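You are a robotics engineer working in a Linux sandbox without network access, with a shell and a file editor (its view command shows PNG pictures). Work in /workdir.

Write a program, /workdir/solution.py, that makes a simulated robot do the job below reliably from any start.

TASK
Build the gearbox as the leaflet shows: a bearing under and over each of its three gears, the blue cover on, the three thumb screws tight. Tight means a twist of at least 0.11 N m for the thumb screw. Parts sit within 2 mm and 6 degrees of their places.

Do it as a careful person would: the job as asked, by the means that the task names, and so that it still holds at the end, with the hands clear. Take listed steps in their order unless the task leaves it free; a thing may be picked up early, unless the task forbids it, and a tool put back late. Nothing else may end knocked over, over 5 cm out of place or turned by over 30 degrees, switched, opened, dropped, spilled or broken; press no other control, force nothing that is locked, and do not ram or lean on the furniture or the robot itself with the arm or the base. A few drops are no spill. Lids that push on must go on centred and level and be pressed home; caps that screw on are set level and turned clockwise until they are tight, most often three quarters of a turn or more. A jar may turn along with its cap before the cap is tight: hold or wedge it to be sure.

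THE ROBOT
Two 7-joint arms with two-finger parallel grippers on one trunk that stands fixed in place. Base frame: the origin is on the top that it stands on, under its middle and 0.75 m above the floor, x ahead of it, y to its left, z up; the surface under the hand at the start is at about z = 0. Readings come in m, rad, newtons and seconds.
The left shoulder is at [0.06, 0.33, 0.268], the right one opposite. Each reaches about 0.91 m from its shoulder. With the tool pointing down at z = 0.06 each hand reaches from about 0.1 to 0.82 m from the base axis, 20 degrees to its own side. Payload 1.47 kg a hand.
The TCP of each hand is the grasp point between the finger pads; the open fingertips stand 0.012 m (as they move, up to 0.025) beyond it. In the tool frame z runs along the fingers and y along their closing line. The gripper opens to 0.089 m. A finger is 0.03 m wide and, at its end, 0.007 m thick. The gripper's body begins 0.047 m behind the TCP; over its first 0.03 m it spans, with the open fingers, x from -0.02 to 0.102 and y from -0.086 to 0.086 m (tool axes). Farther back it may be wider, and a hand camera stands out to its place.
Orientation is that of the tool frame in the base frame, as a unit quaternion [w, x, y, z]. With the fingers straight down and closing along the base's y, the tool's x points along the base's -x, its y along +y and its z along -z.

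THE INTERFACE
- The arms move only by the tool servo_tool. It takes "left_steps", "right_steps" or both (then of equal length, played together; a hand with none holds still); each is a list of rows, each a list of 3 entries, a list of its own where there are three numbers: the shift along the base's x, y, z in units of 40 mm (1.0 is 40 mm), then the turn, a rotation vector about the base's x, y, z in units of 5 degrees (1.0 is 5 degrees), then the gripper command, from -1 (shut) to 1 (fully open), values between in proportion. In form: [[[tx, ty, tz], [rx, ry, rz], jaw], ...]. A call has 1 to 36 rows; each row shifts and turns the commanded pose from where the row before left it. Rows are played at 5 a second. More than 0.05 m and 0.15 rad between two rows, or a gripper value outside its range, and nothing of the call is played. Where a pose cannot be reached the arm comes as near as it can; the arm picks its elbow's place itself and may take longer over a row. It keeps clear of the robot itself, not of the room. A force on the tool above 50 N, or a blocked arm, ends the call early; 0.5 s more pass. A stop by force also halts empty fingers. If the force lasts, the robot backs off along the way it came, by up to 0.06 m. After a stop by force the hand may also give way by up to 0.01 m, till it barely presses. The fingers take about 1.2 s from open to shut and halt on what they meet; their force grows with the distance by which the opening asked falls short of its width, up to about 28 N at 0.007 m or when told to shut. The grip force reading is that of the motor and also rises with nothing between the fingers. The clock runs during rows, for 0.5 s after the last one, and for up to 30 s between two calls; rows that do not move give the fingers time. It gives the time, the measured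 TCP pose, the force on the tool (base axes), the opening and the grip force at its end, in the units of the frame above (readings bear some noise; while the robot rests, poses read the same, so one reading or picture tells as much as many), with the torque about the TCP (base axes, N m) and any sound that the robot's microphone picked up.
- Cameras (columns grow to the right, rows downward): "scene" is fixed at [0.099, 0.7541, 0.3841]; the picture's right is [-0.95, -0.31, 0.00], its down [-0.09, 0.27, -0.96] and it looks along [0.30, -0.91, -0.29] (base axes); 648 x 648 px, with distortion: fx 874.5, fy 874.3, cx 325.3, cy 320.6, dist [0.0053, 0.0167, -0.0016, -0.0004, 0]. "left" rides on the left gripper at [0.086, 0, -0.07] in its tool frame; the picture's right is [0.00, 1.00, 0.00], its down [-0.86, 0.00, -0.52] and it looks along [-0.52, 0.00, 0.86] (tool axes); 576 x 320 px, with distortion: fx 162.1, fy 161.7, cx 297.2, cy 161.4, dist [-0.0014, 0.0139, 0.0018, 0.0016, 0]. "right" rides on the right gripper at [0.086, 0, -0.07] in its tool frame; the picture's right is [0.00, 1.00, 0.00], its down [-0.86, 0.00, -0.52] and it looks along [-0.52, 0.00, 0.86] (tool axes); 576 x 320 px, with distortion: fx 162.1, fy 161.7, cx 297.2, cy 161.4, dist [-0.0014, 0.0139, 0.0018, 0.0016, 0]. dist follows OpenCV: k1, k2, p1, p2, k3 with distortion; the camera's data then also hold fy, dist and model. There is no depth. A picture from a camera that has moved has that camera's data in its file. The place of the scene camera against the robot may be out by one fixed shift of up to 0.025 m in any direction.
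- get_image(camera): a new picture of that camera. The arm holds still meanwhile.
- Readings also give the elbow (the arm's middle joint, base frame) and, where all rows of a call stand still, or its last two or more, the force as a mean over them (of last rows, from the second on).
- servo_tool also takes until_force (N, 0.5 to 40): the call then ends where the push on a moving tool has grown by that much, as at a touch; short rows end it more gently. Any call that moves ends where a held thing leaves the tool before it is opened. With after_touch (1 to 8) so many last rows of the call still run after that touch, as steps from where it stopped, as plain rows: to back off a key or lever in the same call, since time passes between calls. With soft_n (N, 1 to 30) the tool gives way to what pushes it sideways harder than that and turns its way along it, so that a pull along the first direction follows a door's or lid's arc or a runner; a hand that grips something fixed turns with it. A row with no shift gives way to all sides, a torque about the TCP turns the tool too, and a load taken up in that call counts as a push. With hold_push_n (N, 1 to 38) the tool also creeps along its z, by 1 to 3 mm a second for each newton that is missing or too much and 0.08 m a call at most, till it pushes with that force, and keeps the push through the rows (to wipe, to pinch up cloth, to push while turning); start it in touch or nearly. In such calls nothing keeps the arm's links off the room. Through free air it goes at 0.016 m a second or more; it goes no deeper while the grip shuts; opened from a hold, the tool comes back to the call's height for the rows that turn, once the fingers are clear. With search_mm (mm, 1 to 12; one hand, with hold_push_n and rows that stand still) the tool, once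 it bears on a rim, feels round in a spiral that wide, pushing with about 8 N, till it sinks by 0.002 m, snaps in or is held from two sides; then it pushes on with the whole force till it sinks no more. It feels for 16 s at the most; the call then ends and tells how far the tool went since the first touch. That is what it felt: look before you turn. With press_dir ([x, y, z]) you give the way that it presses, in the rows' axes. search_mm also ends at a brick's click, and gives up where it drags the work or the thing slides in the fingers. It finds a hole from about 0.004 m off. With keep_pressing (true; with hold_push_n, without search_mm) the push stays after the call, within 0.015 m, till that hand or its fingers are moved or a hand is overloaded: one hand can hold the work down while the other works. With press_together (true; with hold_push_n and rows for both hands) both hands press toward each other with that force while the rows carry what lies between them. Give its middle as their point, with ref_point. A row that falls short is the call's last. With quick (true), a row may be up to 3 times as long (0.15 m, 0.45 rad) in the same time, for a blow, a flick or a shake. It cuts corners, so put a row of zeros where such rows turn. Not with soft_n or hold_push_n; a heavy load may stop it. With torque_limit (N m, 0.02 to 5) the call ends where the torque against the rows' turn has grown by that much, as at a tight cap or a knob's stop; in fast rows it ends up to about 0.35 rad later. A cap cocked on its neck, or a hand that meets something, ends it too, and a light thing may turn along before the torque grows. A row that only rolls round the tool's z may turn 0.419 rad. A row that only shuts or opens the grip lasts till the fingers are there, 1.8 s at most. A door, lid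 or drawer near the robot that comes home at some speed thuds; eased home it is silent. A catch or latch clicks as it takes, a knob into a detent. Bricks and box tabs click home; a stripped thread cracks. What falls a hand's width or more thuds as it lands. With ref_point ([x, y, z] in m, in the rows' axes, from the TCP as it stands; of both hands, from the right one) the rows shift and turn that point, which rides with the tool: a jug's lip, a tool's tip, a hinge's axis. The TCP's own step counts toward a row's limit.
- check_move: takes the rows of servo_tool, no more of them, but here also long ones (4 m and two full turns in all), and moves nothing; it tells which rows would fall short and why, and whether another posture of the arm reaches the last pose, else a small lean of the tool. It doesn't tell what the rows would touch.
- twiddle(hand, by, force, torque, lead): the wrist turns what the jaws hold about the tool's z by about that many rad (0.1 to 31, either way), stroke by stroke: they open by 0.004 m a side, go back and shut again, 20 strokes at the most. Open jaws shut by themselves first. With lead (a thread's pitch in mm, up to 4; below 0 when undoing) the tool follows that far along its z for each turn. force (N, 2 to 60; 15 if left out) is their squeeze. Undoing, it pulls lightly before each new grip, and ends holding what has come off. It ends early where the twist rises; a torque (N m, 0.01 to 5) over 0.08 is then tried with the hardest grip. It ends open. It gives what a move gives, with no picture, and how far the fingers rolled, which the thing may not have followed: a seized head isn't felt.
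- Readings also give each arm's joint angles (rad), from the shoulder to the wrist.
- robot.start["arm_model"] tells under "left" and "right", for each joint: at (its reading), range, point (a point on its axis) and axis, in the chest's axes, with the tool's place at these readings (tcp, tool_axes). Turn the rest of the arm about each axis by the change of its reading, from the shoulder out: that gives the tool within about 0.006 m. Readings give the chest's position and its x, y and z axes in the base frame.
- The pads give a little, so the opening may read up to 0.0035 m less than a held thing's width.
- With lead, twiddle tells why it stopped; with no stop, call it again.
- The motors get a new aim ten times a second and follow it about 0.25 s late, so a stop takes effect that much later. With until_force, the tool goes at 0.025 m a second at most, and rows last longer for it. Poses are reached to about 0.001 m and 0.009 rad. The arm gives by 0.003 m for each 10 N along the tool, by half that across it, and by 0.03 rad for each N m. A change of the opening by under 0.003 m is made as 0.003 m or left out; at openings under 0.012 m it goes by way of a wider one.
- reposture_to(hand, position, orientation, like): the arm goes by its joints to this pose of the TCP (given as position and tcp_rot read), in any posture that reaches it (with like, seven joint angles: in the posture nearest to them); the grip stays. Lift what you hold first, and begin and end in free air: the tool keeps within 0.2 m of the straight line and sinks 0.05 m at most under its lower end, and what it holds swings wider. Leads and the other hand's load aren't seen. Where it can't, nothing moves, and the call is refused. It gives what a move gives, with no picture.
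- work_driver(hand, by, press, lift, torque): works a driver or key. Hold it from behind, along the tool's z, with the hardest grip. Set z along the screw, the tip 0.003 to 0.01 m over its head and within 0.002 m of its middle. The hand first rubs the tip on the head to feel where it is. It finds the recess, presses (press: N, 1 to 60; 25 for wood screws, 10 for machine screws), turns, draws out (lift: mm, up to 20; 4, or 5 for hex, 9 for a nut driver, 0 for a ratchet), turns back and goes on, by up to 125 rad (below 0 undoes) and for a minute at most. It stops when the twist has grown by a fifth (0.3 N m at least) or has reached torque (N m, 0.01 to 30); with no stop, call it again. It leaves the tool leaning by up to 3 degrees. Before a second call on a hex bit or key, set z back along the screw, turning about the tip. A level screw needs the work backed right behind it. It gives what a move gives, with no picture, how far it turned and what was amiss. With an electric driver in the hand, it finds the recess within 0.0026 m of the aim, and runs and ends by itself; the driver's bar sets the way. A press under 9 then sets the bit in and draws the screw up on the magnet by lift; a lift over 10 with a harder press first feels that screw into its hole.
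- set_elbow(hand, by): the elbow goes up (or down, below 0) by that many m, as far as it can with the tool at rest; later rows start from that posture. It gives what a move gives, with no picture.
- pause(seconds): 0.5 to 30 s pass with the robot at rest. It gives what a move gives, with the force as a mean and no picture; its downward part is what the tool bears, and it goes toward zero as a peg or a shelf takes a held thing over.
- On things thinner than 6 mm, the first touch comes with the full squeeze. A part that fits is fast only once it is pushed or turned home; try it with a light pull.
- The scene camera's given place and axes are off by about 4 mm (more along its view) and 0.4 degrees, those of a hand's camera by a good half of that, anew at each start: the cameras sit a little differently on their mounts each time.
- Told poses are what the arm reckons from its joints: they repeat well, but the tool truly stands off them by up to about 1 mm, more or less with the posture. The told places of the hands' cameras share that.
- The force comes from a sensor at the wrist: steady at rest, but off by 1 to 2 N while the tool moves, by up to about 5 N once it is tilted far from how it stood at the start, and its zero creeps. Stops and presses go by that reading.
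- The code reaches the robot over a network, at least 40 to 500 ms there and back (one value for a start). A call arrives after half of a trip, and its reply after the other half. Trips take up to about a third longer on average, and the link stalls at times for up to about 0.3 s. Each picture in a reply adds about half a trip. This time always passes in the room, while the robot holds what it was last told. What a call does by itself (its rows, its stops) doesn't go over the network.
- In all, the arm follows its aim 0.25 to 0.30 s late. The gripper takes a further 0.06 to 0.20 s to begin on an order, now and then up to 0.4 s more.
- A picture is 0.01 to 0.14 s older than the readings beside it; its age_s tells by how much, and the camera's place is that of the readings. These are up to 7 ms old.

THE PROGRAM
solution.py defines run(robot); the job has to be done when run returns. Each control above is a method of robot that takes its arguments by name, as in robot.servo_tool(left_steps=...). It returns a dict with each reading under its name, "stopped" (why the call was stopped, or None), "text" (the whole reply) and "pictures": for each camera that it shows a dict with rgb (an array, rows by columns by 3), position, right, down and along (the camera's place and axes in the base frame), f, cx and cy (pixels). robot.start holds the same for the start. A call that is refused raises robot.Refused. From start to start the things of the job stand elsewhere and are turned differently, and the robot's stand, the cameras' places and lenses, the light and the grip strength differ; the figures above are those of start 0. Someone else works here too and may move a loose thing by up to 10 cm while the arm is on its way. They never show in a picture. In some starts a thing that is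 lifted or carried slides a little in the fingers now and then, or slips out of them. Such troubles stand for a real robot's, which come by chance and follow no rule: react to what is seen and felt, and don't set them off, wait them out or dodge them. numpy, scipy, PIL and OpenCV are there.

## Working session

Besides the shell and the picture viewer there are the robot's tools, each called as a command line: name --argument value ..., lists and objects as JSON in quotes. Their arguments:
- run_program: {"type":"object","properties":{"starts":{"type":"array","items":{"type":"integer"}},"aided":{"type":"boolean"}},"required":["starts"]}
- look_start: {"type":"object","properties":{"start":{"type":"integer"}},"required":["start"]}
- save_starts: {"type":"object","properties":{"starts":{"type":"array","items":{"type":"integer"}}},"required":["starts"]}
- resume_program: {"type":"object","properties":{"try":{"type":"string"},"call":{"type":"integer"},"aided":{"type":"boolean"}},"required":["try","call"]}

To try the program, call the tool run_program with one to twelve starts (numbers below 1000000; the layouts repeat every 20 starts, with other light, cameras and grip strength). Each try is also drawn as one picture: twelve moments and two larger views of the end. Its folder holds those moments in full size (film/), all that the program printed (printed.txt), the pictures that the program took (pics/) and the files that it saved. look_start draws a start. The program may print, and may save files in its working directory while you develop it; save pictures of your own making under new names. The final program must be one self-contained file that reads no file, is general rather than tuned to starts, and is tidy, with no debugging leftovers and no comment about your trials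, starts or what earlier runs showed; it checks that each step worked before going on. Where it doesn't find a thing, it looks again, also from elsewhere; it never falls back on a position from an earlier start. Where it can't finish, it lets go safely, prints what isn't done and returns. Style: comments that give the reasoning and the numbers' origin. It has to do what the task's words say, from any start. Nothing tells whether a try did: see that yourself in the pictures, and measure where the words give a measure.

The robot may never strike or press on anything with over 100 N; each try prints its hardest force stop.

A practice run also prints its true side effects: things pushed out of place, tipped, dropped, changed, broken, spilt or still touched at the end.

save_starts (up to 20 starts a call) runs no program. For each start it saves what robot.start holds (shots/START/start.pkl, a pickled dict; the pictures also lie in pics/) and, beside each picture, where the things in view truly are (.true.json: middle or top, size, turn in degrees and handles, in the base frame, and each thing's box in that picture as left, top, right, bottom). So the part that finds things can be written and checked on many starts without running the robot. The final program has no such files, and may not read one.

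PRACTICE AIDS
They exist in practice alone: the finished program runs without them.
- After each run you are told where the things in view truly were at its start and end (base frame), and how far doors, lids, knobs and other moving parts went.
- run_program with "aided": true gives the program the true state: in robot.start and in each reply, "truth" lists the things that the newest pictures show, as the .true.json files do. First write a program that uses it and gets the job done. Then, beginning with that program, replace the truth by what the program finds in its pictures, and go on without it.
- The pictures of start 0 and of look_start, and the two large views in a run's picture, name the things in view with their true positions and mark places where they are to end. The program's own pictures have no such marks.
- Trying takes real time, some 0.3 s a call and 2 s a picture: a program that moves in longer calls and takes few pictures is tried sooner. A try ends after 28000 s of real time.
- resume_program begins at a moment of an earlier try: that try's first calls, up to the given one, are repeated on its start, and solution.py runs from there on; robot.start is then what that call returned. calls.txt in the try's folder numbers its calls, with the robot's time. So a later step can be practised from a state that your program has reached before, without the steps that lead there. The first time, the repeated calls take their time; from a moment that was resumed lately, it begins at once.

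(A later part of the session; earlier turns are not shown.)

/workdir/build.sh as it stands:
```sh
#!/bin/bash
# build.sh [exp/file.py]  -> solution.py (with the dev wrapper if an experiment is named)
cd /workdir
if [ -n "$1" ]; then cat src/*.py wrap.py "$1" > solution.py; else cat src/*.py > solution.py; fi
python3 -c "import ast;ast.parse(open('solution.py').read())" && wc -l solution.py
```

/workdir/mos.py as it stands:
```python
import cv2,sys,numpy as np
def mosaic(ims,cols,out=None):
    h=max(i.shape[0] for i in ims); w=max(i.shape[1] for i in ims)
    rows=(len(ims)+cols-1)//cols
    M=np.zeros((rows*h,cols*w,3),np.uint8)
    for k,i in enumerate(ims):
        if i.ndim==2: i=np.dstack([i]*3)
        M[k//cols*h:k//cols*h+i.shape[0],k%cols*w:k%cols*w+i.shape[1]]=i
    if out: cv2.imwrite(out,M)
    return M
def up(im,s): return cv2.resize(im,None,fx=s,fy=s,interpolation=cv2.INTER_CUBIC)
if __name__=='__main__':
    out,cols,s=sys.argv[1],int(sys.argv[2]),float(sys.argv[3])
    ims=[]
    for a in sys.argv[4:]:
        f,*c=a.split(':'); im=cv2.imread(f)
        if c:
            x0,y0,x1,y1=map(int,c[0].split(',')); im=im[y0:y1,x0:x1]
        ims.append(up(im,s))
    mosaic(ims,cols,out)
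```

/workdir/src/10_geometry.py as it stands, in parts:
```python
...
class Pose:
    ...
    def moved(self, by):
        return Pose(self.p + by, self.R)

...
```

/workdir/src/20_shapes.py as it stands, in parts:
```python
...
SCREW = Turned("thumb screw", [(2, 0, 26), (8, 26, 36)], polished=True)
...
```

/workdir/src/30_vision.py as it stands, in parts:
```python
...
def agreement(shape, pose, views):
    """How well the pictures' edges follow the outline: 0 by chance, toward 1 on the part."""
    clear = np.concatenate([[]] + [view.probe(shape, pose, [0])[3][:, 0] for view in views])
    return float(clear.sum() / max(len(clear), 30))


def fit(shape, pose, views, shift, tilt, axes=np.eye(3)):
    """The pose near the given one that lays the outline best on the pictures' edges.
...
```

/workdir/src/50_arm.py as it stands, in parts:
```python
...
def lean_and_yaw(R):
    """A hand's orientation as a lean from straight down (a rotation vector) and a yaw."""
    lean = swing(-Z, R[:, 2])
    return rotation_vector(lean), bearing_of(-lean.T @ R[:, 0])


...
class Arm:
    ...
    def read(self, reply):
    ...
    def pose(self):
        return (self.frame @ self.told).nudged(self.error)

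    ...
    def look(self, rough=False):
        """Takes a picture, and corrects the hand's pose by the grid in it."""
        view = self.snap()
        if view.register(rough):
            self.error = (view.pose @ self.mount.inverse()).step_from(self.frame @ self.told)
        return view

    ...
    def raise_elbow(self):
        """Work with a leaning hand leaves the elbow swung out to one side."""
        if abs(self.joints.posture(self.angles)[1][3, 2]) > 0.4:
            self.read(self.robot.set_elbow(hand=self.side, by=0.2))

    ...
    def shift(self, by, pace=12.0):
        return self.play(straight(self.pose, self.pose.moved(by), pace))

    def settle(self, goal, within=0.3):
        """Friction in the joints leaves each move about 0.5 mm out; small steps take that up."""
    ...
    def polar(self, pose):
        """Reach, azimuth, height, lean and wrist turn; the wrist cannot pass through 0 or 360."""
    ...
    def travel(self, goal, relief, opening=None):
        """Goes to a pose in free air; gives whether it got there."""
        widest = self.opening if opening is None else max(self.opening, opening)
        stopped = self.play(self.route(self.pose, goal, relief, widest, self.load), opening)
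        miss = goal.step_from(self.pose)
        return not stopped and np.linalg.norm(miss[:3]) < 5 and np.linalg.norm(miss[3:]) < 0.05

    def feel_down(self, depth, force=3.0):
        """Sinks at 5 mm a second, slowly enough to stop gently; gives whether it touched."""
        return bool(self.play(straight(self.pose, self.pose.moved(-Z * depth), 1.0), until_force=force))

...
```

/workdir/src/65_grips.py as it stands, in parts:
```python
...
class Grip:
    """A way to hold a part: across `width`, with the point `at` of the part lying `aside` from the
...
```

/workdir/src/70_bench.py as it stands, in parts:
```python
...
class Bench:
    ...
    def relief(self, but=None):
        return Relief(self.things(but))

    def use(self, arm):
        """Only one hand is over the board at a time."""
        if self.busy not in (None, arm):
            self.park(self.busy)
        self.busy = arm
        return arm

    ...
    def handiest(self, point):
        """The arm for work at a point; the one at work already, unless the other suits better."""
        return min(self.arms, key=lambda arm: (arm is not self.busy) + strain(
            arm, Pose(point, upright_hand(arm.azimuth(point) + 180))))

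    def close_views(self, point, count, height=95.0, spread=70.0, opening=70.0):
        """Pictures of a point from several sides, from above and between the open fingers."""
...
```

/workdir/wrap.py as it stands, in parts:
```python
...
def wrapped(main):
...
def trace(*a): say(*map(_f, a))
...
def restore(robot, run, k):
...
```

```bash
cd /workdir && cat src/70_bench.py src/65_grips.py
```

```text
# ------------------------------------------------------------------------------ the bench

NARROW = 14.0  # an opening at which the fingers hide little of the picture
# Stations from which each camera, 200 mm up, sees a strip 200 by 400 mm: a far lane on the arm's
# own side, and a lane near the robot on the other side, where this arm need not fold up.
SURVEY = ([(380, y, 130, 90) for y in (420, 335, 250, 165, 80, -5)]
          + [(190, y, 130, 90) for y in (40, -40, -120, -200, -280)])
KIT = ([SMALL_BEARING] * 4 + [LARGE_BEARING] * 2 + [SCREW] * 3
       + [IDLER_SHAFT, DIFF_GEAR, TOP_SHAFT, IDLER_GEAR, COVER])


class Bench:
    """The two arms, and what they have seen of the things before them."""

    def __init__(self, robot):
        self.robot = robot
        self.arms = [Arm(robot, "right"), Arm(robot, "left")]
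        self.busy = None
        self.housing = Thing(LOWER_HALF, Pose())
        self.loose, self.built = [], []

    def things(self, but=None):
        return [thing for thing in [self.housing] + self.built + self.loose if thing is not but]

    def relief(self, but=None):
        return Relief(self.things(but))

    def use(self, arm):
        """Only one hand is over the board at a time."""
        if self.busy not in (None, arm):
            self.park(self.busy)
        self.busy = arm
        return arm

    def park(self, arm):
        if arm.pose.p[2] < 150:
            arm.shift(Z * (150 - arm.pose.p[2]), 30.0)
        arm.travel(arm.station(*PARKED), self.relief())

    def find_board(self):
        """Finds the green rectangle from high above; its far side is the one toward the leaflet."""
        arm, other = self.arms
        other.play(other.sweep(other.pose, other.station(*PARKED))[1:], NARROW)
        self.busy = arm
        plane = np.stack(np.broadcast_arrays(np.arange(0, 800, 2.0)[:, None], np.arange(-600, 600, 2.0), MAT), -1)
        green = np.zeros(plane.shape[:2], np.uint8)
        for station in ((370, 0, 300, 180), (300, 120, 320, 180), (440, -120, 320, 180), (400, 0, 400, 120)):
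            goal = arm.station(*station)
            arm.play(arm.sweep(arm.pose, goal)[1:] + [goal], NARROW)
            view = arm.snap()
            green |= sample(greenish(view.rgb) * view.free, view.project(plane)) > 0.5
            labels, count = ndimage.label(cv2.morphologyEx(green, cv2.MORPH_OPEN, np.ones((7, 7))))
            if count:
                largest = labels == 1 + np.argmax(np.bincount(labels.ravel())[1:])
                corners = cv2.boxPoints(cv2.minAreaRect(plane[largest][:, :2].astype(np.float32)))
                short, long = sorted((corners[1] - corners[0], corners[2] - corners[1]), key=np.linalg.norm)
                if np.all(abs(np.linalg.norm([short, long], axis=1) - 2 * BOARD_HALF) < 16):
                    board = Pose((*corners.mean(0), 0), turn(Z, bearing_of(short * np.sign(short[0]))))
                    arm.frame = other.frame = board.inverse()
                    return
        raise Stuck("the parts board was not found")

    def calibrate(self, arm):
        """Finds where the camera sits on the hand.  Turning the wrist shows its offset to the
        side; touching the rim of the large pocket shows its offset along the fingers."""
        self.use(arm)
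        above = np.array([*DIFF_SEAT, 100.0])
        errors, axes, views = [], [], []
        for wrist in (45, 135, 225, 315)[::-arm.sign]:
            arm.travel(Pose(above, upright_hand(arm.azimuth(above) + wrist)), self.relief(), 19.0)
            view = arm.look(rough=True)
            if view.registered:
                errors.append(arm.error), axes.append(np.kron(np.eye(2), arm.pose.R)), views.append(view)
        if len(views) < 3:
            raise Stuck("the %s camera does not make out the mat's grid" % arm.side)
        J = np.vstack([np.hstack([np.eye(6), a[:, [0, 1, 3, 4]]]) for a in axes])
        common, offset = np.split(np.linalg.lstsq(J, np.concatenate(errors), rcond=None)[0], [6])
        arm.refit_mount(np.insert(offset, [2, 4], (-common[2], 0)))
        true = arm.pose
        arm.frame = (arm.frame @ arm.told).nudged(common * (1, 1, 0, 0, 0, 1)) @ arm.told.inverse()
        arm.error = true.step_from(arm.frame @ arm.told)
        self.housing.pose = fit(LOWER_HALF, self.housing.pose, views, (1.5, 1.5, 0), (0, 0, 1.5))
        if agreement(LOWER_HALF, self.housing.pose, views) < RECOGNISED:
            raise Stuck("the lower half is not between its pegs")

        touching = self.housing.pose((*DIFF_SEAT, POCKET_RIM + fingertip(19.0)))
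        arm.travel(Pose(touching + Z * 7, upright_hand(90 * arm.sign)), self.relief())
        arm.look()
        arm.settle(Pose(touching + Z * 5, upright_hand(90 * arm.sign)), 0.7)
        if not arm.feel_down(10):
            raise Stuck("the %s hand did not feel the lower half" % arm.side)
        arm.refit_mount(np.array([0, 0, touching[2] - arm.pose.p[2], 0, 0, 0]))
        arm.shift(Z * 60, 20.0)

    def missing(self):
        wanted = list(KIT)
        for thing in self.built + self.loose:
            wanted.remove(thing.shape)
        return wanted

    def survey_views(self, arm, offset=(0, 0, 0, 0)):
        self.use(arm)
        views = []
        for station in SURVEY:
            arm.travel(arm.station(*np.add(station, offset)), self.relief(), NARROW)
            views.append(arm.look())
        return views

    def prepare(self):
        self.find_board()
        views = []
        for arm in self.arms:
            self.calibrate(arm)
            views += self.survey_views(arm)
        self.loose = recognise(views, KIT, self.things())

    def handiest(self, point):
        """The arm for work at a point; the one at work already, unless the other suits better."""
        return min(self.arms, key=lambda arm: (arm is not self.busy) + strain(
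            arm, Pose(point, upright_hand(arm.azimuth(point) + 180))))

    def close_views(self, point, count, height=95.0, spread=70.0, opening=70.0):
        """Pictures of a point from several sides, from above and between the open fingers."""
        arm, relief, views = self.use(self.handiest(point)), self.relief(), []
        options = []
        for wrist, rise in itertools.product(range(30, 331, 15), (0, 25, 60)):
            yaw = arm.azimuth(point) + wrist
            tool = Pose(point * (1, 1, 0) + on_circle(yaw) * (15 - rise / 2) + Z * (height + rise), upright_hand(yaw))
            if relief.headroom(tool(np.concatenate(hand_points(round(opening)))), TRAVEL_GAP) > TRAVEL_GAP / 2:
                options.append((strain(arm, tool) + rise / 15, wrist, tool))
        chosen, now = [], arm.polar(arm.pose)[6]
        while options and len(chosen) < count:
            chosen.append(min(options, key=lambda o: o[0] + abs(o[1] - now) / 100))
            options = [o for o in options if abs(o[1] - chosen[-1][1]) >= spread]
        chosen.sort(key=lambda o: o[1])
        for _, _, tool in chosen[::1 if chosen and abs(chosen[0][1] - now) < abs(chosen[-1][1] - now) else -1]:
            arm.travel(tool, relief, opening)
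            views.append(arm.look())
        return views

    def look_for(self, shape, near=None):
        """Searches round the place where a thing was lost, and then all over the bench."""
        for offset in (None, (0, 0, 0, 0), (35, 40, -15, 25), (-25, -30, 40, -25)):
            if offset is not None:
                views = [v for arm in sorted(self.arms, key=lambda a: a is not self.busy)
                         for v in self.survey_views(arm, offset)]
            elif near is not None:
                views = self.close_views(near, 6, 150.0, 45.0, NARROW)
            else:
                continue
            self.loose += recognise(views, self.missing(), self.things(), None if offset else near)
            if any(thing.shape is shape for thing in self.loose):
                return
        raise Stuck("no %s is to be found" % shape.name)

    def examine(self, thing):
        """Measures a loose thing from close by; forgets it if it is not there any more."""
        views = self.close_views(thing.middle, 3, max(80.0, thing.middle[2] + 55))
        others = self.things(thing)
        views = without(views, in_the_way(thing, others))
        if on_post(thing):
            pose = fit(thing.shape, thing.pose, views, (0.7, 0.7, 0), 0)
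            seen = Thing(thing.shape, pose, agreement(thing.shape, pose, views))
        else:
            seen = refine(thing.shape, thing.pose, views)
            if seen.score < RECOGNISED + 0.1 and thing.shape is not COVER:
                again = locate(thing.shape, thing.middle, ANY_TURN, views, Relief(others), 14)
                seen = max(seen, again, key=lambda t: t.score)
        thing.pose, thing.score = seen.pose, seen.score
        if seen.score < RECOGNISED:
            self.loose.remove(thing)
        return seen.score >= RECOGNISED

    def find(self, shape, near=None):
        """A loose part of this shape, freshly measured."""
        for _ in range(6):
            if not any(thing.shape is shape for thing in self.loose):
                self.look_for(shape, near)
            thing = min((t for t in self.loose if t.shape is shape),
                        key=lambda t: np.linalg.norm(t.middle) - 500 * (not on_post(t)))
            if self.examine(thing):
                return thing
            near = thing.middle
        raise Stuck("the %s is never where it was seen" % shape.name)


def on_post(thing):
    return thing.shape in (SMALL_BEARING, LARGE_BEARING) and any(
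        np.linalg.norm(thing.pose.p - (*post, POST_TOP)) < 2 for post in SMALL_POSTS + LARGE_POSTS)

# ---------------------------------------------------------------------------------- grips

class Grip:
    """A way to hold a part: across `width`, with the point `at` of the part lying `aside` from the
    pads' middle and `depth` above their ends, and the hand pitched and spun against the part."""

    def __init__(self, width, at, depth, aside=0.0, pitch=0.0, spin=0.0):
        self.width, self.at, self.cost = width, np.array(at, float), 0.0
        self.held = Pose((aside, 0, fingertip(width) - depth),
                         turn(Y, pitch) @ HAND_DOWN @ turn(Z, -spin)) @ Pose(-self.at)

    def tool(self, pose, spin=0.0):
        """The hand's pose on a part at `pose`; at spin 0 it closes along the part's y."""
        return pose @ Pose(R=turn(Z, spin)) @ self.held.inverse()

    def opening(self, gap):
        return max(self.width + 2 * gap, 14.0)  # below 12 mm the gripper opens wide first


# The stretches by which each part can be taken: width between the pads, from, to.  The pads
# close on a gear's pitch circle.
BANDS = {SMALL_BEARING: [(19, 0, 7)], LARGE_BEARING: [(24, 0, 7)], IDLER_GEAR: [(27, 0, 10)],
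         IDLER_SHAFT: [(9.6, 14, 24), (9.6, 7, 17)], DIFF_GEAR: [(14.6, 17, 33), (49, 7, 17)],
         TOP_SHAFT: [(9.6, 17, 29), (6.4, 29, 44), (19, 7, 17)], SCREW: [(16, 26, 36), (4, 4, 16)]}


@functools.lru_cache(None)
def any_grips(shape):
    """Grips at all pitches, out to the pads' corners, that get a firm hold of a stretch.  They
    come in families of one stretch and pitch, the firmest of each first."""
    families = []
    for (width, low, high), pitch in itertools.product(BANDS.get(shape, ()), range(-165, 181, 15)):
        family = []
        for aside, depth in itertools.product((-12, -10, -7, 0, 7, 10, 12), (2.5, 4, 5.5, 8)):
            grip = Grip(width, Z * (low + high) / 2, depth, aside, pitch)
            line = grip.held(Z * np.arange(low, high, 0.25)[:, None])
            bearing = 0.25 * np.sum((abs(line[:, 0]) < 14.2) & (line[:, 2] < fingertip(width) - 0.8))
            if bearing > 4.5 and not shape.contains(grip.held.inverse()(hand_points(round(width + 4))[0]), 0.8):
                grip.cost = 3.5 - 0.3 * min(bearing, 10) - 0.05 * depth
                family.append(grip)
        families.append(sorted(family, key=lambda grip: grip.cost))
    return families


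def level_spin(pose):
    """The spin at which the fingers close along a level line."""
    return bearing_of(pose.R[2, :2]) if angle_between(pose.axis, Z) % 180 > 1 else -bearing_of(pose.R[:, 0])


def approach(tool):
    """Downward, as far as that keeps the pads in their planes."""
    return unit(-Z + tool.R[:, 1] * tool.R[2, 1])


def hand_room(tool, opening, relief):
    """How well a hand fits among the things about it: 0 (not), 1 (just) or 2 (with ease)."""
    fingers, rest = (tool(points) for points in hand_points(round(opening)))
    if abs(tool.R[2, 1]) > 0.1:  # it does not come straight down
        fingers, rest = (p - approach(tool) * np.reshape((0, 10, 20), (-1, 1, 1)) for p in (fingers, rest))
    if relief.headroom(fingers, 1).min() < 0.9 or relief.headroom(rest, 5).min() < 4:
        return 0
    return 1 + (relief.headroom(fingers, 4).min() > 0.9 and relief.headroom(rest, 12).min() > 10)


def strain(arm, tool):
    """How far a pose is from those that suit the arm: 0 if it is easy, 10 or more if out of reach."""
    wrist = tool(-Z * 247)  # the wrist's bend lies 247 mm behind the TCP
    reach = np.linalg.norm((wrist - arm.frame(arm.foot))[:2])
    twist = abs(wrap(lean_and_yaw(tool.R)[1] - arm.azimuth(wrist) - 180))
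    return (max(0, 280 - reach) / 28) ** 2 + (max(0, reach - 560) / 65) ** 2 + (max(0, twist - 110) / 22) ** 2
```

```bash
cd /workdir && cat src/60_finding.py src/40_room.py
```

```text
# ---------------------------------------------------------------------- finding the parts

def without(views, blocks):
    """Copies of the views in which the given convex blocks are blanked out."""
    copies = [copy.copy(view) for view in views]
    for view in copies:
        view.free = view.free.copy()
        for block in blocks:
            view.hide(block, 1)
    return copies


def in_the_way(thing, others):
    """The blocks near a thing that reach high enough to hide some of it."""
    low = thing.pose(thing.shape.skin)[:, 2].min()
    return [block for block in fixture_blocks() + blocks_of(others)
            if np.linalg.norm(block.mean(0) - thing.middle) < 110 and block[:, 2].max() > low + 4.5
            and not thing.shape.contains(thing.pose.inverse()(block.mean(0, keepdims=True)), 4)]


def nearest_views(views, point, count):
    showing = [view for view in views if view.sees(point + 10 * np.r_[np.eye(3), -np.eye(3)]).mean() > 0.4]
    return sorted(showing, key=lambda view: np.linalg.norm(view.pose.p - point))[:count]


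def table_cells(height):
    """The bench top between the robot and the leaflet in 2 mm cells, `height` above it."""
    cells = np.stack(np.broadcast_arrays(np.arange(-300.0, 158, 2)[:, None], np.arange(-470.0, 420, 2), 0), -1)
    cells[..., 2] = ground(cells) + height
    return cells


def consensus(views, maps, cells):
    """For each cell the lower median of the maps' values, over the near views that show it."""
    values = []
    for view, image in zip(views, maps):
        uv = view.project(cells)
        shown = (sample(view.free, uv) > 0.99) & (np.linalg.norm(cells - view.pose.p, axis=-1) < 340)
        values.append(np.where(shown, sample(image, uv), np.inf))
    values = np.sort(values, 0)
    count = np.isfinite(values).sum(0)
    return np.where(count > 1, np.take_along_axis(values, np.maximum(count - 1, 0)[None] // 2, 0)[0], 0)


def corners(view):
    """High where edges run in several directions, as on a part; low on grain and on long edges."""
    gx, gy = (g * view.free[..., None] for g in view.slopes)
    xx, yy, xy = (cv2.GaussianBlur(np.mean(m, 2), (0, 0), 3.5) for m in (gx * gx, gy * gy, gx * gy))
    return np.sqrt(np.maximum((xx + yy) / 2 - np.hypot((xx - yy) / 2, xy), 0))


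def spots(views, near, count):
    """Places at which something stands out in most pictures, the clearest first."""
    maps, found = [corners(view) for view in views], []
    for height in (7, 23):  # most parts lie low, but of a polished shaft only the top shows
        cells = table_cells(height)
        strength = cv2.GaussianBlur(consensus(views, maps, cells).astype(np.float32), (0, 0), 1.5)
        peaks = (strength == ndimage.maximum_filter(strength, 11)) & (strength > 0.012)
        if near is not None:
            peaks &= np.linalg.norm(cells[..., :2] - near[:2], axis=-1) < 170
        found += zip(strength[peaks], cells[peaks])
    places = []
    for _, place in sorted(found, key=lambda f: -f[0]):
        if all(np.linalg.norm((place - other)[:2]) > 8 for other in places):
            places.append(place)
    return places[:count]


def leanings(tilts):
    """Rotations that tip the z axis by each of the tilts, toward bearings about 15 degrees apart."""
    return np.array([turn(on_circle(heading), tilt) for tilt in tilts
                     for heading in np.linspace(0, 360, max(1, round(24 * np.sin(np.radians(tilt)))), endpoint=False)])


def search(shape, spot, turns, views, relief, span, keep, step=2.0):
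    """Rests the shape in each turn at each place near the spot; gives the best few."""
    ticks = np.arange(-span, span + 0.1, step)
    places = np.array([(spot[0] + x, spot[1] + y, 0) for x in ticks for y in ticks if np.hypot(x, y) <= span + 1])
    skin = (shape.skin[::len(shape.skin) // 80 + 1] - shape.middle) @ turns.transpose(0, 2, 1)
    middles = places - Z * relief.headroom(places[:, None] + skin[:, None], 0)[..., None]
    centred = middles[:, len(places) // 2]
    total, count = 0, 30
    for view in views:
        # So near the spot, moving the shape only shifts its outline in the picture.
        _, uv, along, seen = view.outline(shape, centred - turns @ shape.middle, turns)
        shown = np.argsort(~seen, 1, kind="stable")[:, :seen.sum(1).max()]
        uv, along = (np.take_along_axis(as_complex(m), shown, 1) for m in (uv, unit(along) * seen[..., None]))
        shifts = as_complex(view.project(middles) - view.project(centred)[:, None])
        edges = sample(as_pairs(view.edges * view.free), as_pairs(uv[:, None] + shifts[:, :, None]))
        total = total - (as_complex(edges) @ np.conj(along * along)[..., None])[..., 0].real
        count = count + seen.sum(1, keepdims=True)
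    score = total / count
    best = score.argmax(1)
    return [Thing(shape, Pose(middles[i, best[i]] - turns[i] @ shape.middle, turns[i]), score[i, best[i]])
            for i in np.argsort(-score.max(1))[:keep]]


def refine(shape, pose, views):
    """Fits the pose freely.  If the part then stands or lies flat on the ground, its height and
    tilt are known exactly, and the rest is fitted again with that."""
    pose = fit(shape, pose, views, 1.5, 4)
    tilt, floor = angle_between(pose.axis, Z), ground(pose(shape.middle))
    rest = 90 * round(tilt / 90)
    flat = pose @ Pose(shape.middle)
    flat.R = turn(unit(np.cross(Z, pose.axis)), rest - tilt) @ flat.R
    flat = flat @ Pose(-shape.middle)
    sunk = floor - flat(shape.skin)[:, 2].min()
    if abs(rest - tilt) < 8 and abs(sunk) < 3:
        flat = fit(shape, flat.moved(Z * sunk), views, (1.5, 1.5, 0), (0, 0, 4))
        if agreement(shape, flat, views) > 0.88 * agreement(shape, pose, views):
            pose = flat
    return Thing(shape, pose, agreement(shape, pose, views))


def best_of(things, count):
    return sorted(things, key=lambda thing: -thing.score)[:count]


NUDGES = np.array([turn(X, a) @ turn(Y, b) for a in (-6, 0, 6) for b in (-6, 0, 6)])


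def rough_places(shape, spot, turns, views, relief, span):
    """A coarse search, and a fine one round each of its best results."""
    return best_of([search(shape, rough.middle, rough.pose.R @ NUDGES, views, relief, 4, 1, 1.0)[0]
                    for rough in search(shape, spot, turns, views, relief, span, 4)], 4)


def locate(shape, spot, turns, views, relief, span):
    return best_of([refine(shape, rough.pose, views)
                    for rough in rough_places(shape, spot, turns, views, relief, span)], 1)[0]


def find_cover(views, relief):
    """The cover is the one large blue thing; its long axis leaves two ways round to try."""
    cells = table_cells(COVER_TOP)
    blue = [(np.minimum(v.tone[..., 2] - v.tone[..., 0] - 0.2, v.tone[..., 2] - v.tone[..., 1]) > 0.12).astype(np.float32)
            for v in views]
    labels, count = ndimage.label(consensus(views, blue, cells) > 0.5)
    sizes = np.bincount(labels.ravel(), minlength=2)[1:]
    if sizes.max() < 500:  # a third of its top
        return None
    patch = cells[labels == 1 + sizes.argmax()]
    spot = patch.mean(0)
    heading = bearing_of(np.linalg.svd(patch[:, :2] - spot[:2], full_matrices=False)[2][0])
    spins = turn(Z, heading + np.add.outer((-90, 90), (-8, -4, 0, 4, 8)).ravel())
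    near = nearest_views(views, spot, 6)
    turns = (leanings((0, 10, 20, 30))[:, None] @ spins).reshape(-1, 3, 3)
    return locate(COVER, spot, turns, near, relief, 10)


ANY_TURN = leanings((0, 20, 40, 70, 90, 110, 140, 160, 180))
RECOGNISED = 0.42  # parts score 0.5 to 0.8, and the best chance likenesses about 0.35


def recognise(views, wanted, known, near=None):
    """Finds the wanted shapes (a list, with repeats) among what is not known already."""
    wanted, found = list(wanted), []

    def take(thing):
        if thing and thing.shape in wanted and thing.score > RECOGNISED and all(
                np.linalg.norm(thing.middle - other.middle) > 9 for other in known + found):
            wanted.remove(thing.shape)
            found.append(thing)

    for shape, posts in ((SMALL_BEARING, SMALL_POSTS), (LARGE_BEARING, LARGE_POSTS)):
        for post in posts if shape in wanted else ():
            close = nearest_views(views, np.array([*post, POST_TOP]), 5)
            pose = fit(shape, Pose((*post, POST_TOP)), close, (0.5, 0.5, 0), 0)
            take(Thing(shape, pose, agreement(shape, pose, close)))
    if COVER in wanted:
        take(find_cover(views, Relief(known + found)))
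    # Clear cases first: once they are blanked out, the faint ones have less to compete with.
    for least in (0.6, 0.5, RECOGNISED):
        shapes = [shape for shape in dict.fromkeys(wanted) if shape is not COVER]
        if not shapes:
            break
        relief, clear = Relief(known + found), without(views, fixture_blocks() + blocks_of(known + found))
        places = [(spot, nearest_views(clear, spot, 6)) for spot in spots(clear, near, 16)]
        guesses = []
        for shape in shapes:
            span = 8 + shape.radius // 3 + shape.length // 8
            rough = [rough_places(shape, spot, ANY_TURN, close, relief, span)[0]
                     for spot, close in places if len(close) > 1]
            guesses += [refine(shape, guess.pose, nearest_views(clear, guess.middle, 6))
                        for guess in best_of(rough, 2 + 2 * wanted.count(shape))]
        for guess in best_of(guesses, None):
            # What a better guess has explained no longer counts for this one.
            close = without(nearest_views(clear, guess.middle, 6), blocks_of(found))
            if guess.score > least and np.mean([v.sees(guess.pose(guess.shape.skin)) for v in close] or 0) > 0.4:
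                take(guess)
    return found

# ------------------------------------------------------------------------------- the room

class Thing:
    """A part and where it was last seen."""

    def __init__(self, shape, pose, score=1.0):
        self.shape, self.pose, self.score = shape, pose, score

    @property
    def middle(self):
        return self.pose(self.shape.middle)


def ground(points):
    """The height of the board or the table under points."""
    return MAT * np.all(abs(np.asarray(points)[..., :2]) <= BOARD_HALF, -1)


def fixture_blocks():
    return [np.r_[ring(x, y, r, MAT), ring(x, y, r, top)] for x, y, r, top in FIXTURES]


def blocks_of(things):
    return [thing.pose(block) for thing in things for block in thing.shape.blocks]


class Relief:
    """The height of whatever stands at each place, in 1 mm cells, to keep the hands off it."""

    CORNER, SIZE = np.array([-520, -800]), (1100, 1600)

    def __init__(self, things):
        x, y = np.arange(self.SIZE[0])[:, None] + self.CORNER[0], np.arange(self.SIZE[1]) + self.CORNER[1]
        # The leaflet leans back from a foot 20 mm behind the board; a bin stands to the left.
        leaflet = np.clip((x - 160) / 0.728, 0, 270) * (abs(y) < 270)
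        self.heights = np.maximum(leaflet, 115 * (y > 420) * (x > -165)).astype(np.float32)
        self.add(box(-BOARD_HALF[0], BOARD_HALF[0], -BOARD_HALF[1], BOARD_HALF[1], 0, MAT))
        for block in fixture_blocks() + blocks_of(things):
            self.add(block)
        self.widened = {}

    def add(self, block):
        cells = np.clip(np.round(block[:, :2] - self.CORNER), 0, np.subtract(self.SIZE, 1)).astype(np.int32)
        low, high = cells.min(0), cells.max(0) + 1
        patch = np.zeros(high - low, np.float32)
        cv2.fillConvexPoly(patch, cv2.convexHull((cells - low)[:, ::-1].copy()), float(block[:, 2].max()))
        window = self.heights[low[0]:high[0], low[1]:high[1]]
        np.maximum(window, patch, out=window)

    def headroom(self, points, margin):
        """How far the points are above everything that lies within `margin` mm to their side."""
        if margin not in self.widened:
            disc = cv2.getStructuringElement(cv2.MORPH_ELLIPSE, (2 * margin + 1,) * 2)
            self.widened[margin] = cv2.dilate(self.heights, disc)
        cells = np.round(points[..., 1::-1] - self.CORNER[::-1])
        return (points[..., 2] - sample(self.widened[margin], cells)).min(-1)


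@functools.lru_cache(None)
def hand_points(opening):
    """Points all over the fingers, and all over the rest of the hand, in the tool frame."""
    return (np.concatenate([box(*b, spacing=4) for b in finger_boxes(opening)]),
            np.concatenate([box(*b, spacing=14) for b in hand_boxes(opening)]))
```

```bash
cd /workdir && cat src/30_vision.py; cat dev.py; ls runs
```

```text
# --------------------------------------------------------------------------------- vision

def greenish(rgb):
    """Where a picture shows the mat.  Ratios of the colours do not change with the light."""
    r, g, b = np.log(cv2.GaussianBlur(rgb.astype(np.float32), (0, 0), 0.8) + 4).transpose(2, 0, 1)
    return (g - r > 0.12) & (g - b > 0.04) & (g - b < 1.1 * (g - r))


def as_complex(pairs):
    return np.ascontiguousarray(pairs, np.float32).view(np.complex64)[..., 0]


def as_pairs(numbers):
    return numbers[..., None].view(np.float32)


def sample(image, uv):
    """The image's values at any array of pixel places; 0 outside it."""
    count = uv.size // 2
    rows = np.zeros((count // 1024 + 1, 1024, 2), np.float32)  # remap takes 32767 a side at most
    rows.reshape(-1, 2)[:count] = uv.reshape(-1, 2)
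    values = cv2.remap(image, rows, None, cv2.INTER_LINEAR)
    return values.reshape(-1, *image.shape[2:])[:count].reshape(uv.shape[:-1] + image.shape[2:])


def told_camera(picture):
    """The camera's pose in the base frame, as the robot tells it."""
    axes = np.array([picture["right"], picture["down"], picture["along"]]).T
    return Pose(np.multiply(picture["position"], 1000), Rotation.from_matrix(axes).as_matrix())


class View:
    """A picture, the pose of its camera, and the maps that are worked out from it."""

    def __init__(self, picture, pose):
        self.rgb, self.pose = picture["rgb"], pose
        self.focal = np.array([picture["f"], picture.get("fy", picture["f"])])
        self.centre = np.array([picture["cx"], picture["cy"]])
        self.lens = np.array(picture.get("dist", np.zeros(5)), float)
        self.free = np.zeros(self.rgb.shape[:2], np.float32)  # 1 where nothing is in the way
        self.free[3:-3, 3:-3] = 1
        self.registered = False
        # In the logarithm an edge is as strong in shade as in light; 25 keeps grain in the
        # darkest parts from counting as edges.
        tone = np.log(self.rgb.astype(np.float32) + 25)
        self.tone = cv2.GaussianBlur(tone, (0, 0), 0.6)
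        # Changes of hue count for more than changes of brightness, which glints and shadows make too.
        stressed = self.tone + 2 * (self.tone - self.tone.mean(2, keepdims=True))
        self.slopes = [cv2.Scharr(stressed, -1, dx, 1 - dx, scale=1 / 32) for dx in (1, 0)]
        gx, gy = self.slopes
        xx, yy, xy = (cv2.GaussianBlur(np.mean(m, 2), (0, 0), 0.7) for m in (gx * gx, gy * gy, gx * gy))
        self.faint = max(0.03, 2.5 * float(np.sqrt(np.median(xx + yy))))
        # Edge directions as doubled angles: length 1 on a clear edge and 0 on an even surface.
        edges = np.dstack([xx - yy, 2 * xy]) / (xx + yy + self.faint ** 2)[..., None]
        self.edges = as_complex(cv2.GaussianBlur(edges, (0, 0), 0.8))

    def project(self, points):
        q = (np.asarray(points) - self.pose.p) @ self.pose.R
        depth = np.maximum(q[..., 2], 1e-3)
        x, y = np.clip(q[..., 0] / depth, -4, 4), np.clip(q[..., 1] / depth, -4, 4)
        k1, k2, p1, p2, k3 = self.lens
        r2 = x * x + y * y
        gain = 1 + r2 * (k1 + r2 * (k2 + r2 * k3))
        bent = np.stack([x * gain + 2 * p1 * x * y + p2 * (r2 + 2 * x * x),
                         y * gain + 2 * p2 * x * y + p1 * (r2 + 2 * y * y)], -1)
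        return np.where((r2 < 6)[..., None], bent * self.focal + self.centre, -100)

    def sees(self, points):
        return sample(self.free, self.project(points)) > 0.99

    def hide(self, points, margin=2):
        """Marks what lies behind a convex thing as not seen."""
        uv = self.project(points)
        uv = uv[uv[:, 0] != -100]
        if len(uv) > 2:
            hull = cv2.convexHull(np.round(uv).astype(np.int32))
            cv2.fillConvexPoly(self.free, hull, 0)
            cv2.polylines(self.free, [hull], True, 0, 2 * margin + 1)

    def ridges(self):
        """For x and for y: how much brighter the mat is than beside it, at 0.5 mm steps along
        that axis in each 10 mm strip, and where the mat shows at all."""
        xs, ys = (np.arange(-h, h + 0.1, 0.5) for h in BOARD_HALF)
        uv = self.project(np.stack(np.broadcast_arrays(xs[:, None], ys, MAT), -1)).astype(np.float32)
        mat = cv2.erode(greenish(self.rgb) * self.free, np.ones((3, 3)))
        grey = np.log(self.rgb.astype(np.float32).mean(2) + 4)
        grey, mat = cv2.remap(grey, uv, None, cv2.INTER_CUBIC), cv2.remap(mat, uv, None, cv2.INTER_LINEAR)
        for image, clear in ((grey, mat > 0.9), (grey.T, mat.T > 0.9)):
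            strips = (len(image), -1, 20)
            profile = image[:, :-1].reshape(strips)[:, :, 3:18].mean(2)
            yield (ndimage.gaussian_filter1d(profile, 1.3, 0) - ndimage.gaussian_filter1d(profile, 3, 0),
                   ndimage.minimum_filter1d(clear[:, :-1].reshape(strips).all(2), 17, 0))

    def grid_offset(self):
        """By how much the grid appears shifted, up to 25 mm: every fifth line is a bolder one."""
        offset = np.zeros(3)
        for axis, (ridge, clear) in enumerate(self.ridges()):
            phase = (np.arange(len(ridge)) - int(2 * BOARD_HALF[axis])) % 100
            folded = np.bincount(phase, np.sum(ridge * clear, 1)) / (np.bincount(phase, clear.sum(1)) + 5)
            offset[axis] = wrap(3.6 * np.argmax(folded + np.tile(folded.reshape(5, 20).mean(0), 5))) / 7.2
        return offset

    def grid_lines(self, reach):
        """Each visible 10 mm piece of a grid line: its axis, its true place, where it appears."""
        found, n = [], round(reach * 2)
        for axis, (ridge, clear) in enumerate(self.ridges()):
            lines = np.arange(20, len(ridge) - 19, 20)
            window = ridge[lines[:, None] + np.arange(-n, n + 1)]
            best = window.argmax(1)
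            i, j = np.nonzero(clear[lines] & (best > 0) & (best < 2 * n) & (window.max(1) > 0.003))
            k = best[i, j]
            place = lines[i] / 2 - BOARD_HALF[axis]
            appears = np.full((len(i), 3), MAT)
            appears[:, axis] = place + (k - n + peak_offset(*(window[i, k + d, j] for d in (-1, 0, 1)))) / 2
            appears[:, 1 - axis] = j * 10 + 5 - BOARD_HALF[1 - axis]
            found.append((np.full(len(i), axis), place, appears))
        return [np.concatenate(column) for column in zip(*found)]

    def register(self, rough):
        """Corrects the camera's pose so that the grid lines fall in place.  It is known to 1.5 mm
        beforehand, or, if `rough`, not even to within one square of the grid."""
        if rough:
            self.pose = self.pose.moved(-self.grid_offset())
        expected = self.pose
        prior = stiffness(5, 0.8) if rough else stiffness(1.5, 0.25)
        for reach in (4.5, 3.5, 2) if rough else (3.5, 2):
            axis, place, appears = self.grid_lines(reach)
            if min(np.sum(axis == 0), np.sum(axis == 1)) < 30:
                self.pose = expected
                return False
            across, ray, row = np.eye(3)[axis], appears - self.pose.p, np.arange(len(axis))
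            pixel = 1 / np.linalg.norm(self.project(appears + across) - self.project(appears), axis=1)
            sigma = np.hypot(0.2 * pixel, 0.15)
            slide = across - Z * (ray[row, axis] / ray[:, 2])[:, None]
            J = np.hstack([slide, np.cross(ray, slide)]) / sigma[:, None]
            miss = (place - appears[row, axis]) / sigma
            step = robust_step(J, miss, 0.2, prior, self.pose.step_from(expected), max(2, 1.2 * reach))
            self.pose = self.pose.nudged(step)
        self.registered = bool(np.median(abs(miss - J @ step)) < 1.2)
        if not self.registered:
            self.pose = expected
        return self.registered

    def outline(self, shape, p, R):
        """A shape's edge points, their pixels, 1 mm along the edge in pixels, and which show."""
        points, tangents, seen = shape.outline(p, R, self.pose.p)
        uv = self.project(points)
        return points, uv, (self.project(points + 0.2 * tangents) - uv) * 5, seen

    def probe(self, shape, pose, offsets):
        """For each visible edge point, at each offset across the edge (in pixels): how steeply
        the picture changes, and how clearly that is an edge of the right direction (-1 to 1)."""
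        points, uv, along, seen = self.outline(shape, pose.p[None], pose.R[None])
        seen &= sample(self.free, uv) > 0.99
        points, uv, along = points[seen], uv[seen], along[seen]
        normals = unit(along[:, ::-1] * (-1, 1))
        probes = uv[:, None] + normals[:, None] * np.reshape(offsets, (-1, 1))
        # Three samples a third of a gear tooth apart smooth the teeth away.
        gx, gy = (sum(sample(g, probes + k * along[:, None]) for k in (-1.05, 0, 1.05)) / 3 for g in self.slopes)
        nx, ny = normals.T[..., None, None]
        across, lengthwise = np.mean((gx * nx + gy * ny) ** 2, 2), np.mean((gx * ny - gy * nx) ** 2, 2)
        return points, normals, np.sqrt(across), (across - lengthwise) / (across + lengthwise + self.faint ** 2)


def agreement(shape, pose, views):
    """How well the pictures' edges follow the outline: 0 by chance, toward 1 on the part."""
    clear = np.concatenate([[]] + [view.probe(shape, pose, [0])[3][:, 0] for view in views])
    return float(clear.sum() / max(len(clear), 30))


def fit(shape, pose, views, shift, tilt, axes=np.eye(3)):
    """The pose near the given one that lays the outline best on the pictures' edges.

    shift (mm) and tilt (degrees) say how far off the pose may be, along and about `axes`.
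    Polished parts are full of glints that would trap a nearest-edge fit, so steps are drawn at
    random, and their spread is narrowed round the best ones.
    """
    pivot, random = Pose(shape.middle), np.random.default_rng(0)
    now = first = pose @ pivot
    sigma = np.r_[np.broadcast_to(shift, 3), np.radians(np.broadcast_to(tilt, 3))]
    basis = np.kron(np.eye(2), axes) * sigma
    offsets = np.arange(-7, 7.1, 0.25)
    done = np.zeros(6)
    for spread in (1.0, 0.25):
        J, merit = [np.zeros((0, 6))], [np.zeros((0, len(offsets)))]
        for view in views:
            points, normals, slope, clear = view.probe(shape, now @ pivot.inverse(), offsets)
            crest = slope / (ndimage.maximum_filter1d(slope, 9, 1) + 1e-6)
            merit.append(np.maximum(clear, 0) * slope ** 0.3 * crest ** 3)
            moves = view.project(points + 0.1 * np.eye(3)[:, None]) - view.project(points)
            pull = 10 * np.sum(moves * normals, 2).T
            J.append(np.hstack([pull, np.cross(points - now.p, pull)]))
        J, merit = np.vstack(J) @ basis, np.vstack(merit).astype(np.float32)
        mean, scatter = np.zeros(6), spread * np.eye(6)
        for _ in range(7 if len(J) else 0):
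            steps = mean + random.standard_normal((500, 6)) @ scatter.T
            places = np.dstack(np.broadcast_arrays(4 * (steps @ J.T - offsets[0]), np.arange(len(J))))
            score = sample(merit, places).sum(1) - 0.4 * np.sum((done + steps) ** 2, 1)
            best = steps[np.argsort(-score)[:25]]
            mean, scatter = best.mean(0), np.linalg.cholesky(1.3 * np.cov(best.T) + 1e-8 * np.eye(6))
        done += mean
        now = first.nudged(basis @ done)
    return now @ pivot.inverse()
import glob,pickle,json,time
import os
if os.path.exists("/workdir/view/a.png"): os.remove("/workdir/view/a.png")
for _f in sorted(glob.glob('/workdir/src/*.py')): exec(compile(open(_f).read(),_f,'exec'))
from mos import mosaic, up
np.set_printoptions(suppress=True,precision=2,linewidth=200)
def show(ims,cols,out='view/a.png'): mosaic([np.ascontiguousarray(i[...,::-1]) if i.ndim==3 else i for i in ims],cols,out)
def overlay(v,items,centre=None,half=38,s=4,gamma=0.8):
    c=v.project(centre if centre is not None else items[0][1](items[0][0].middle)); c0=np.round(c).astype(int)
    im=up(cv2.getRectSubPix(v.rgb,(2*half+1,2*half+1),(float(c0[0]),float(c0[1]))),s)
    im=(255*(im/255.)**gamma).astype(np.uint8)
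    for sh,pose in items:
        _,uv,_n,seen=v.outline(sh,pose.p[None],pose.R[None]); seen&=sample(v.free,uv)>0.99
        for q in uv[seen]:
            x,y=((q-c0+half+0.5)*s-0.5); cv2.circle(im,(int(round(x)),int(round(y))),1,(255,0,255),-1)
    return im
def oldviews(run,board=(350,-75,0)):
    out=[]
    for l in pickle.load(open(f'runs/{run}/log.pkl','rb')):
        if l['cam']=='scene': continue
        v=View(l['pic'],Pose(board).inverse()@told_camera(l['pic'])); v.free[185:]=0; v.register(False); v.tag=l['tag']; out.append(v)
    return out
def truth(s):
    T={}
    for c in ['scene','left','right']:
        for t in json.load(open(f'shots/{s%20}/pics/000_{c}.true.json'))['things']: T[(t['name'],tuple(t['centre']))]=t
    return list(T.values())
def board_of(s):
    c=[t for t in truth(s) if t['name']=='lower gearbox half'][0]['centre']; return np.array([c[0],c[1]-0.006,0])*1e3
def logged(run,tag=None,calls=None):
    out=[]; D=pickle.load(open(f'runs/{run}/log.pkl','rb'))['views']
    F=sorted([f for f in glob.glob(f"runs/{run}/pics/*.png") if '/000_' not in f],key=lambda f:int(os.path.basename(f).split('_')[0]))[-len(D):]
    assert len(F)==len(D),(len(F),len(D))
    for d,f in zip(D,F):
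        if tag and d['tag']!=tag: continue
        if calls is not None and d['call'] not in calls: continue
        v=View(dict(rgb=cv2.imread(f)[...,::-1].copy(),f=d['focal'][0],fy=d['focal'][1],cx=d['centre'][0],cy=d['centre'][1],dist=d['lens']),Pose(d['p'],d['R']))
        v.free=(cv2.imdecode(np.frombuffer(d['free'],np.uint8),0)/255).astype(np.float32)
        v.registered,v.call,v.side,v.opening,v.tag=d['reg'],d['call'],d['side'],d['opening'],d['tag']; v.before=Pose(d['p0'],d['R0']); v.mount=Pose(d['mp'],d['mR'])
        out.append(v)
    return out
def trace(*a): print(*[round(float(x),2) if isinstance(x,(float,np.floating)) else '%s/%.0f'%(np.degrees(x[0][:2]).round(),x[1]) if isinstance(x,tuple) and len(x)==2 and isinstance(x[0],np.ndarray) else x for x in a])
class FakeRobot:
    def __init__(s,start): s.start=pickle.load(open(f'/workdir/shots/{start%20}/start.pkl','rb'))
    def check_move(s,**k): return dict(text='')
_SH={s.name:s for s in KIT+[LOWER_HALF]}
def _U(t): return t and Thing(_SH[t[0]],Pose(*t[1]),t[2])
def bench_at(run,k):
    c=[n for n in pickle.load(open('/workdir/runs/%s/log.pkl'%run,'rb'))['notes'] if n['k']==k][-1]
    b=Bench(FakeRobot(int(run.split('start')[1]))); b.housing=_U(c['housing']); b.loose=[_U(t) for t in c['loose']]; b.built=[_U(t) for t in c['built']]
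    for a,d in zip(b.arms,c['arms']):
        a.frame,a.mount,a.error,a.asked,a.load=Pose(*d['frame']),Pose(*d['mount']),d['error'],d['asked'],_U(d['load']); a.read(d['reply'])
        if a.side==c['busy']: b.busy=a
    b.park=lambda arm:None
    return b
002_start1
003_start0
004_start0
005_start0
006_start0
007_start0
008_start0
009_start0
009_start1
010_start0
010_start1
011_start1
011_start2
012_start0
012_start1
012_start2
012_start3
013_start0
014_start0
014_start2
```

```bash
cd /workdir && tail -25 runs/012_start1/trace.txt | cut -c1-250; tail -5 runs/012_start1/calls.txt | cut -c1-200; ls runs/012_start1
```

```text
#375 t617 found the cover [  72.19 -163.85   33.5 ] [0. 0. 1.] 0.78
#376 t617 plan cover right 0.14 0 pick [0. 0.]/-90 place [0. 0.]/-90 24.0 14 [ 0.    0.   13.42]
#378 t621 take cover [0.19 0.04 0.  ] 0.82 0.78 True
#381 t626 gripped 13.9 [ 0.27  0.14 -0.24] [0.5, 0.1, 0.8]
#384 t632 load cover 13.9 [0.86 0.86 0.86] [-0.22 -0.47  0.24] [-0.1  -0.84  0.51] True
#384 t632 housing [-0.07 -0.84  0.  ] -0.15 0.58 True
#385 t633   feel start [ 0.1   0.18 22.31] [0.4, -0.1, 0.5] 13.9
#386 t639   feel down [-0.1   0.68  0.61] [0.4, -0.1, 1.6] 13.9
#392 t647 seated [ 0.    0.3   0.94 -0.2  -0.6  -0.1 ] 0.74 0.74
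#392 t647 === checkpoint 11
#400 t667 found thumb screw 1 [106.28 119.33  23.93] [0.46 0.89 0.  ] 0.61
#400 t667 no plan thumb screw 0 0
#401 t667 plan thumb screw left 0.51 0 pick [0. 0.]/63 place [0. 0.]/60 14.0 4 [-10.     0.    19.01]
#403 t672 take thumb screw [ 0.76 -0.43  0.  ] 0.56 0.61 True
#409 t680 gripped 4.4 [ 0.27 -0.24  0.51] [0.1, 0.1, 0.5]
#425 t702 found thumb screw 1 [100.09  80.64  23.92] [0.49 0.87 0.  ] 0.6
#426 t702 plan thumb screw left 4.27 0 pick [-17.  10.]/-120 place [-70.   0.]/90 26.0 16 [10.    0.   20.95]
#428 t705 take thumb screw [0.18 0.32 0.  ] 0.43 0.6 True
#431 t711 gripped 15.6 [-0.2   0.54 -0.64] [-0.2, 0.4, 0.2]
#434 t719 load thumb screw 15.6 [0.61 0.61 0.64] [-0.04  0.06 -0.02] [-0.87  1.24  0.77] True
#434 t719 cover [ 0.38 -0.85 28.5 ] -0.28 0.69 True
#435 t721   feel start [ 0.18  0.24 11.85] [0.0, 1.6, -0.1] 15.6
#436 t724   feel down [-0.42  0.04 -1.35] [0.2, 1.9, -0.4] 15.6
#442 t735 seated [-1.    0.27 -1.84  1.4   1.94 -0.03] 0.38 0.43
#442 t735 === checkpoint 12
438 728.4 s servo_tool
439 731.3 s servo_tool
440 731.4 s get_image
441 734.7 s servo_tool
442 734.9 s get_image
calls.txt
film
film.png
log.pkl
pics
printed.txt
solution.py
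trace.txt
```

```bash
cd /workdir && cat > exp/twid.py <<'E'
def main(robot):
    b=restore(robot,'012_start1',12)
    screw=b.built[-1]; screw.pose.p[2]=26
    arm=b.use(b.handiest(screw.middle)); arm.raise_elbow()
    grip=Grip(16,Z*36,7)
    tool=min((grip.tool(screw.pose,s) for s in range(0,360,15)),key=lambda t:abs(arm.polar(t)[6]-180))
    arm.travel(tool.moved(Z*20),b.relief(),26.0)
    def see():
        v=arm.look(); s=fit(SCREW,screw.pose,[v],(0.7,0.7,2.5),0); trace('screw',s.p,agreement(SCREW,s,[v]),'arm',arm.pose.p,lean_and_yaw(arm.pose.R),arm.opening,arm.angles); return s
    see()
    arm.settle(tool.moved(Z*12),0.4); arm.feel_down(12); arm.settle(tool,0.3)
    see()
    for i in range(5):
        r=robot.twiddle(hand=arm.side,by=12.0 if i==0 else 20.0,force=15,torque=0.15,lead=0.7); arm.read(r)
        trace({k:v for k,v in r.items() if k not in ('pictures','text') and not k.startswith(('right','chest'))})
        screw.pose=see()
        if r['stopped']: break
    arm.shift(Z*30)
    vs=b.close_views(screw.middle,3,95.0)
    s=fit(SCREW,screw.pose,vs,(0.7,0.7,2.5),1); trace('final',s.p,s.axis,agreement(SCREW,s,vs))
run=wrapped(main)
E
sed -i 's/a.frame, a.mount, a.foot, a.error, a.asked, a.load = Pose(\*d\[.frame.\]), Pose(\*d\[.mount.\]), d\[.foot.\], d/a.frame, a.mount, a.error, a.asked, a.load = Pose(*d["frame"]), Pose(*d["mount"]), d/' wrap.py && grep -n "a.frame, a.mount" wrap.py && ./build.sh exp/twid.py
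```

```text
60:        a.frame, a.mount, a.error, a.asked, a.load = Pose(*d["frame"]), Pose(*d["mount"]), d['error'], d['asked'], _U(d['load']); a.read(d['reply'])
1656 solution.py
```

resume_program --try "012_start1" --call 442

```text
start 1: the program ran to its end; ended at 912 s after 20 calls; force stops 0; side effects: none; picture: runs/015_start1/film.png
truly, at the start (base frame, m): large bearing middle [0.265, 0.205, 0.028], turned -90.0 degrees; large bearing middle [0.265, 0.265, 0.028], turned -90.0 degrees; small bearing middle [0.265, -0.05, 0.028], turned -90.0 degrees; small bearing middle [0.265, -0.1, 0.028], turned -90.0 degrees; small bearing middle [0.325, -0.05, 0.028], turned -90.0 degrees; small bearing middle [0.325, -0.1, 0.028], turned -90.0 degrees; differential gear middle [0.268, 0.328, 0.033], turned -26.0 degrees; idler shaft middle [0.217, 0.066, 0.028], turned -162.0 degrees; idler gear middle [0.218, 0.19, 0.021], turned -121.0 degrees; top shaft middle [0.351, 0.358, 0.022], turned -177.0 degrees; gearbox cover middle [0.422, -0.089, 0.032], turned -90.0 degrees; thumb screw middle [0.132, 0.257, 0.008], turned 55.0 degrees; thumb screw middle [0.452, 0.273, 0.024], turned 69.0 degrees; thumb screw middle [0.457, 0.195, 0.024], turned -135.0 degrees; lower gearbox half middle [0.35, 0.081, 0.023], turned -90.0 degrees; gearbox parts board middle [0.35, 0.075, 0.015], turned -90.0 degrees
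truly, at the end (base frame, m): differential gear middle [0.351, 0.103, 0.036], turned -43.0 degrees; top shaft middle [0.348, 0.04, 0.042], turned 137.0 degrees; gearbox cover middle [0.35, 0.082, 0.045], turned -92.0 degrees; thumb screw middle [0.132, 0.257, 0.008], turned 55.0 degrees; thumb screw middle [0.453, 0.273, 0.024], turned -5.0 degrees; thumb screw middle [0.352, 0.141, 0.04], turned 75.0 degrees; lower gearbox half middle [0.35, 0.082, 0.023], turned -92.0 degrees; gearbox parts board middle [0.35, 0.075, 0.015], turned -90.0 degrees; gearbox leaflet middle [0.626, 0.08, 0.133], turned -91.0 degrees; copper grease tub middle [0.595, -0.535, 0.015], turned -100.0 degrees; gear grease tub middle [0.61, -0.47, 0.015], turned -85.0 degrees
calls 20 sim 912.0 wall 419 cpu 2 {'servo_tool': 13, 'get_image': 5, 'twiddle': 400}
```

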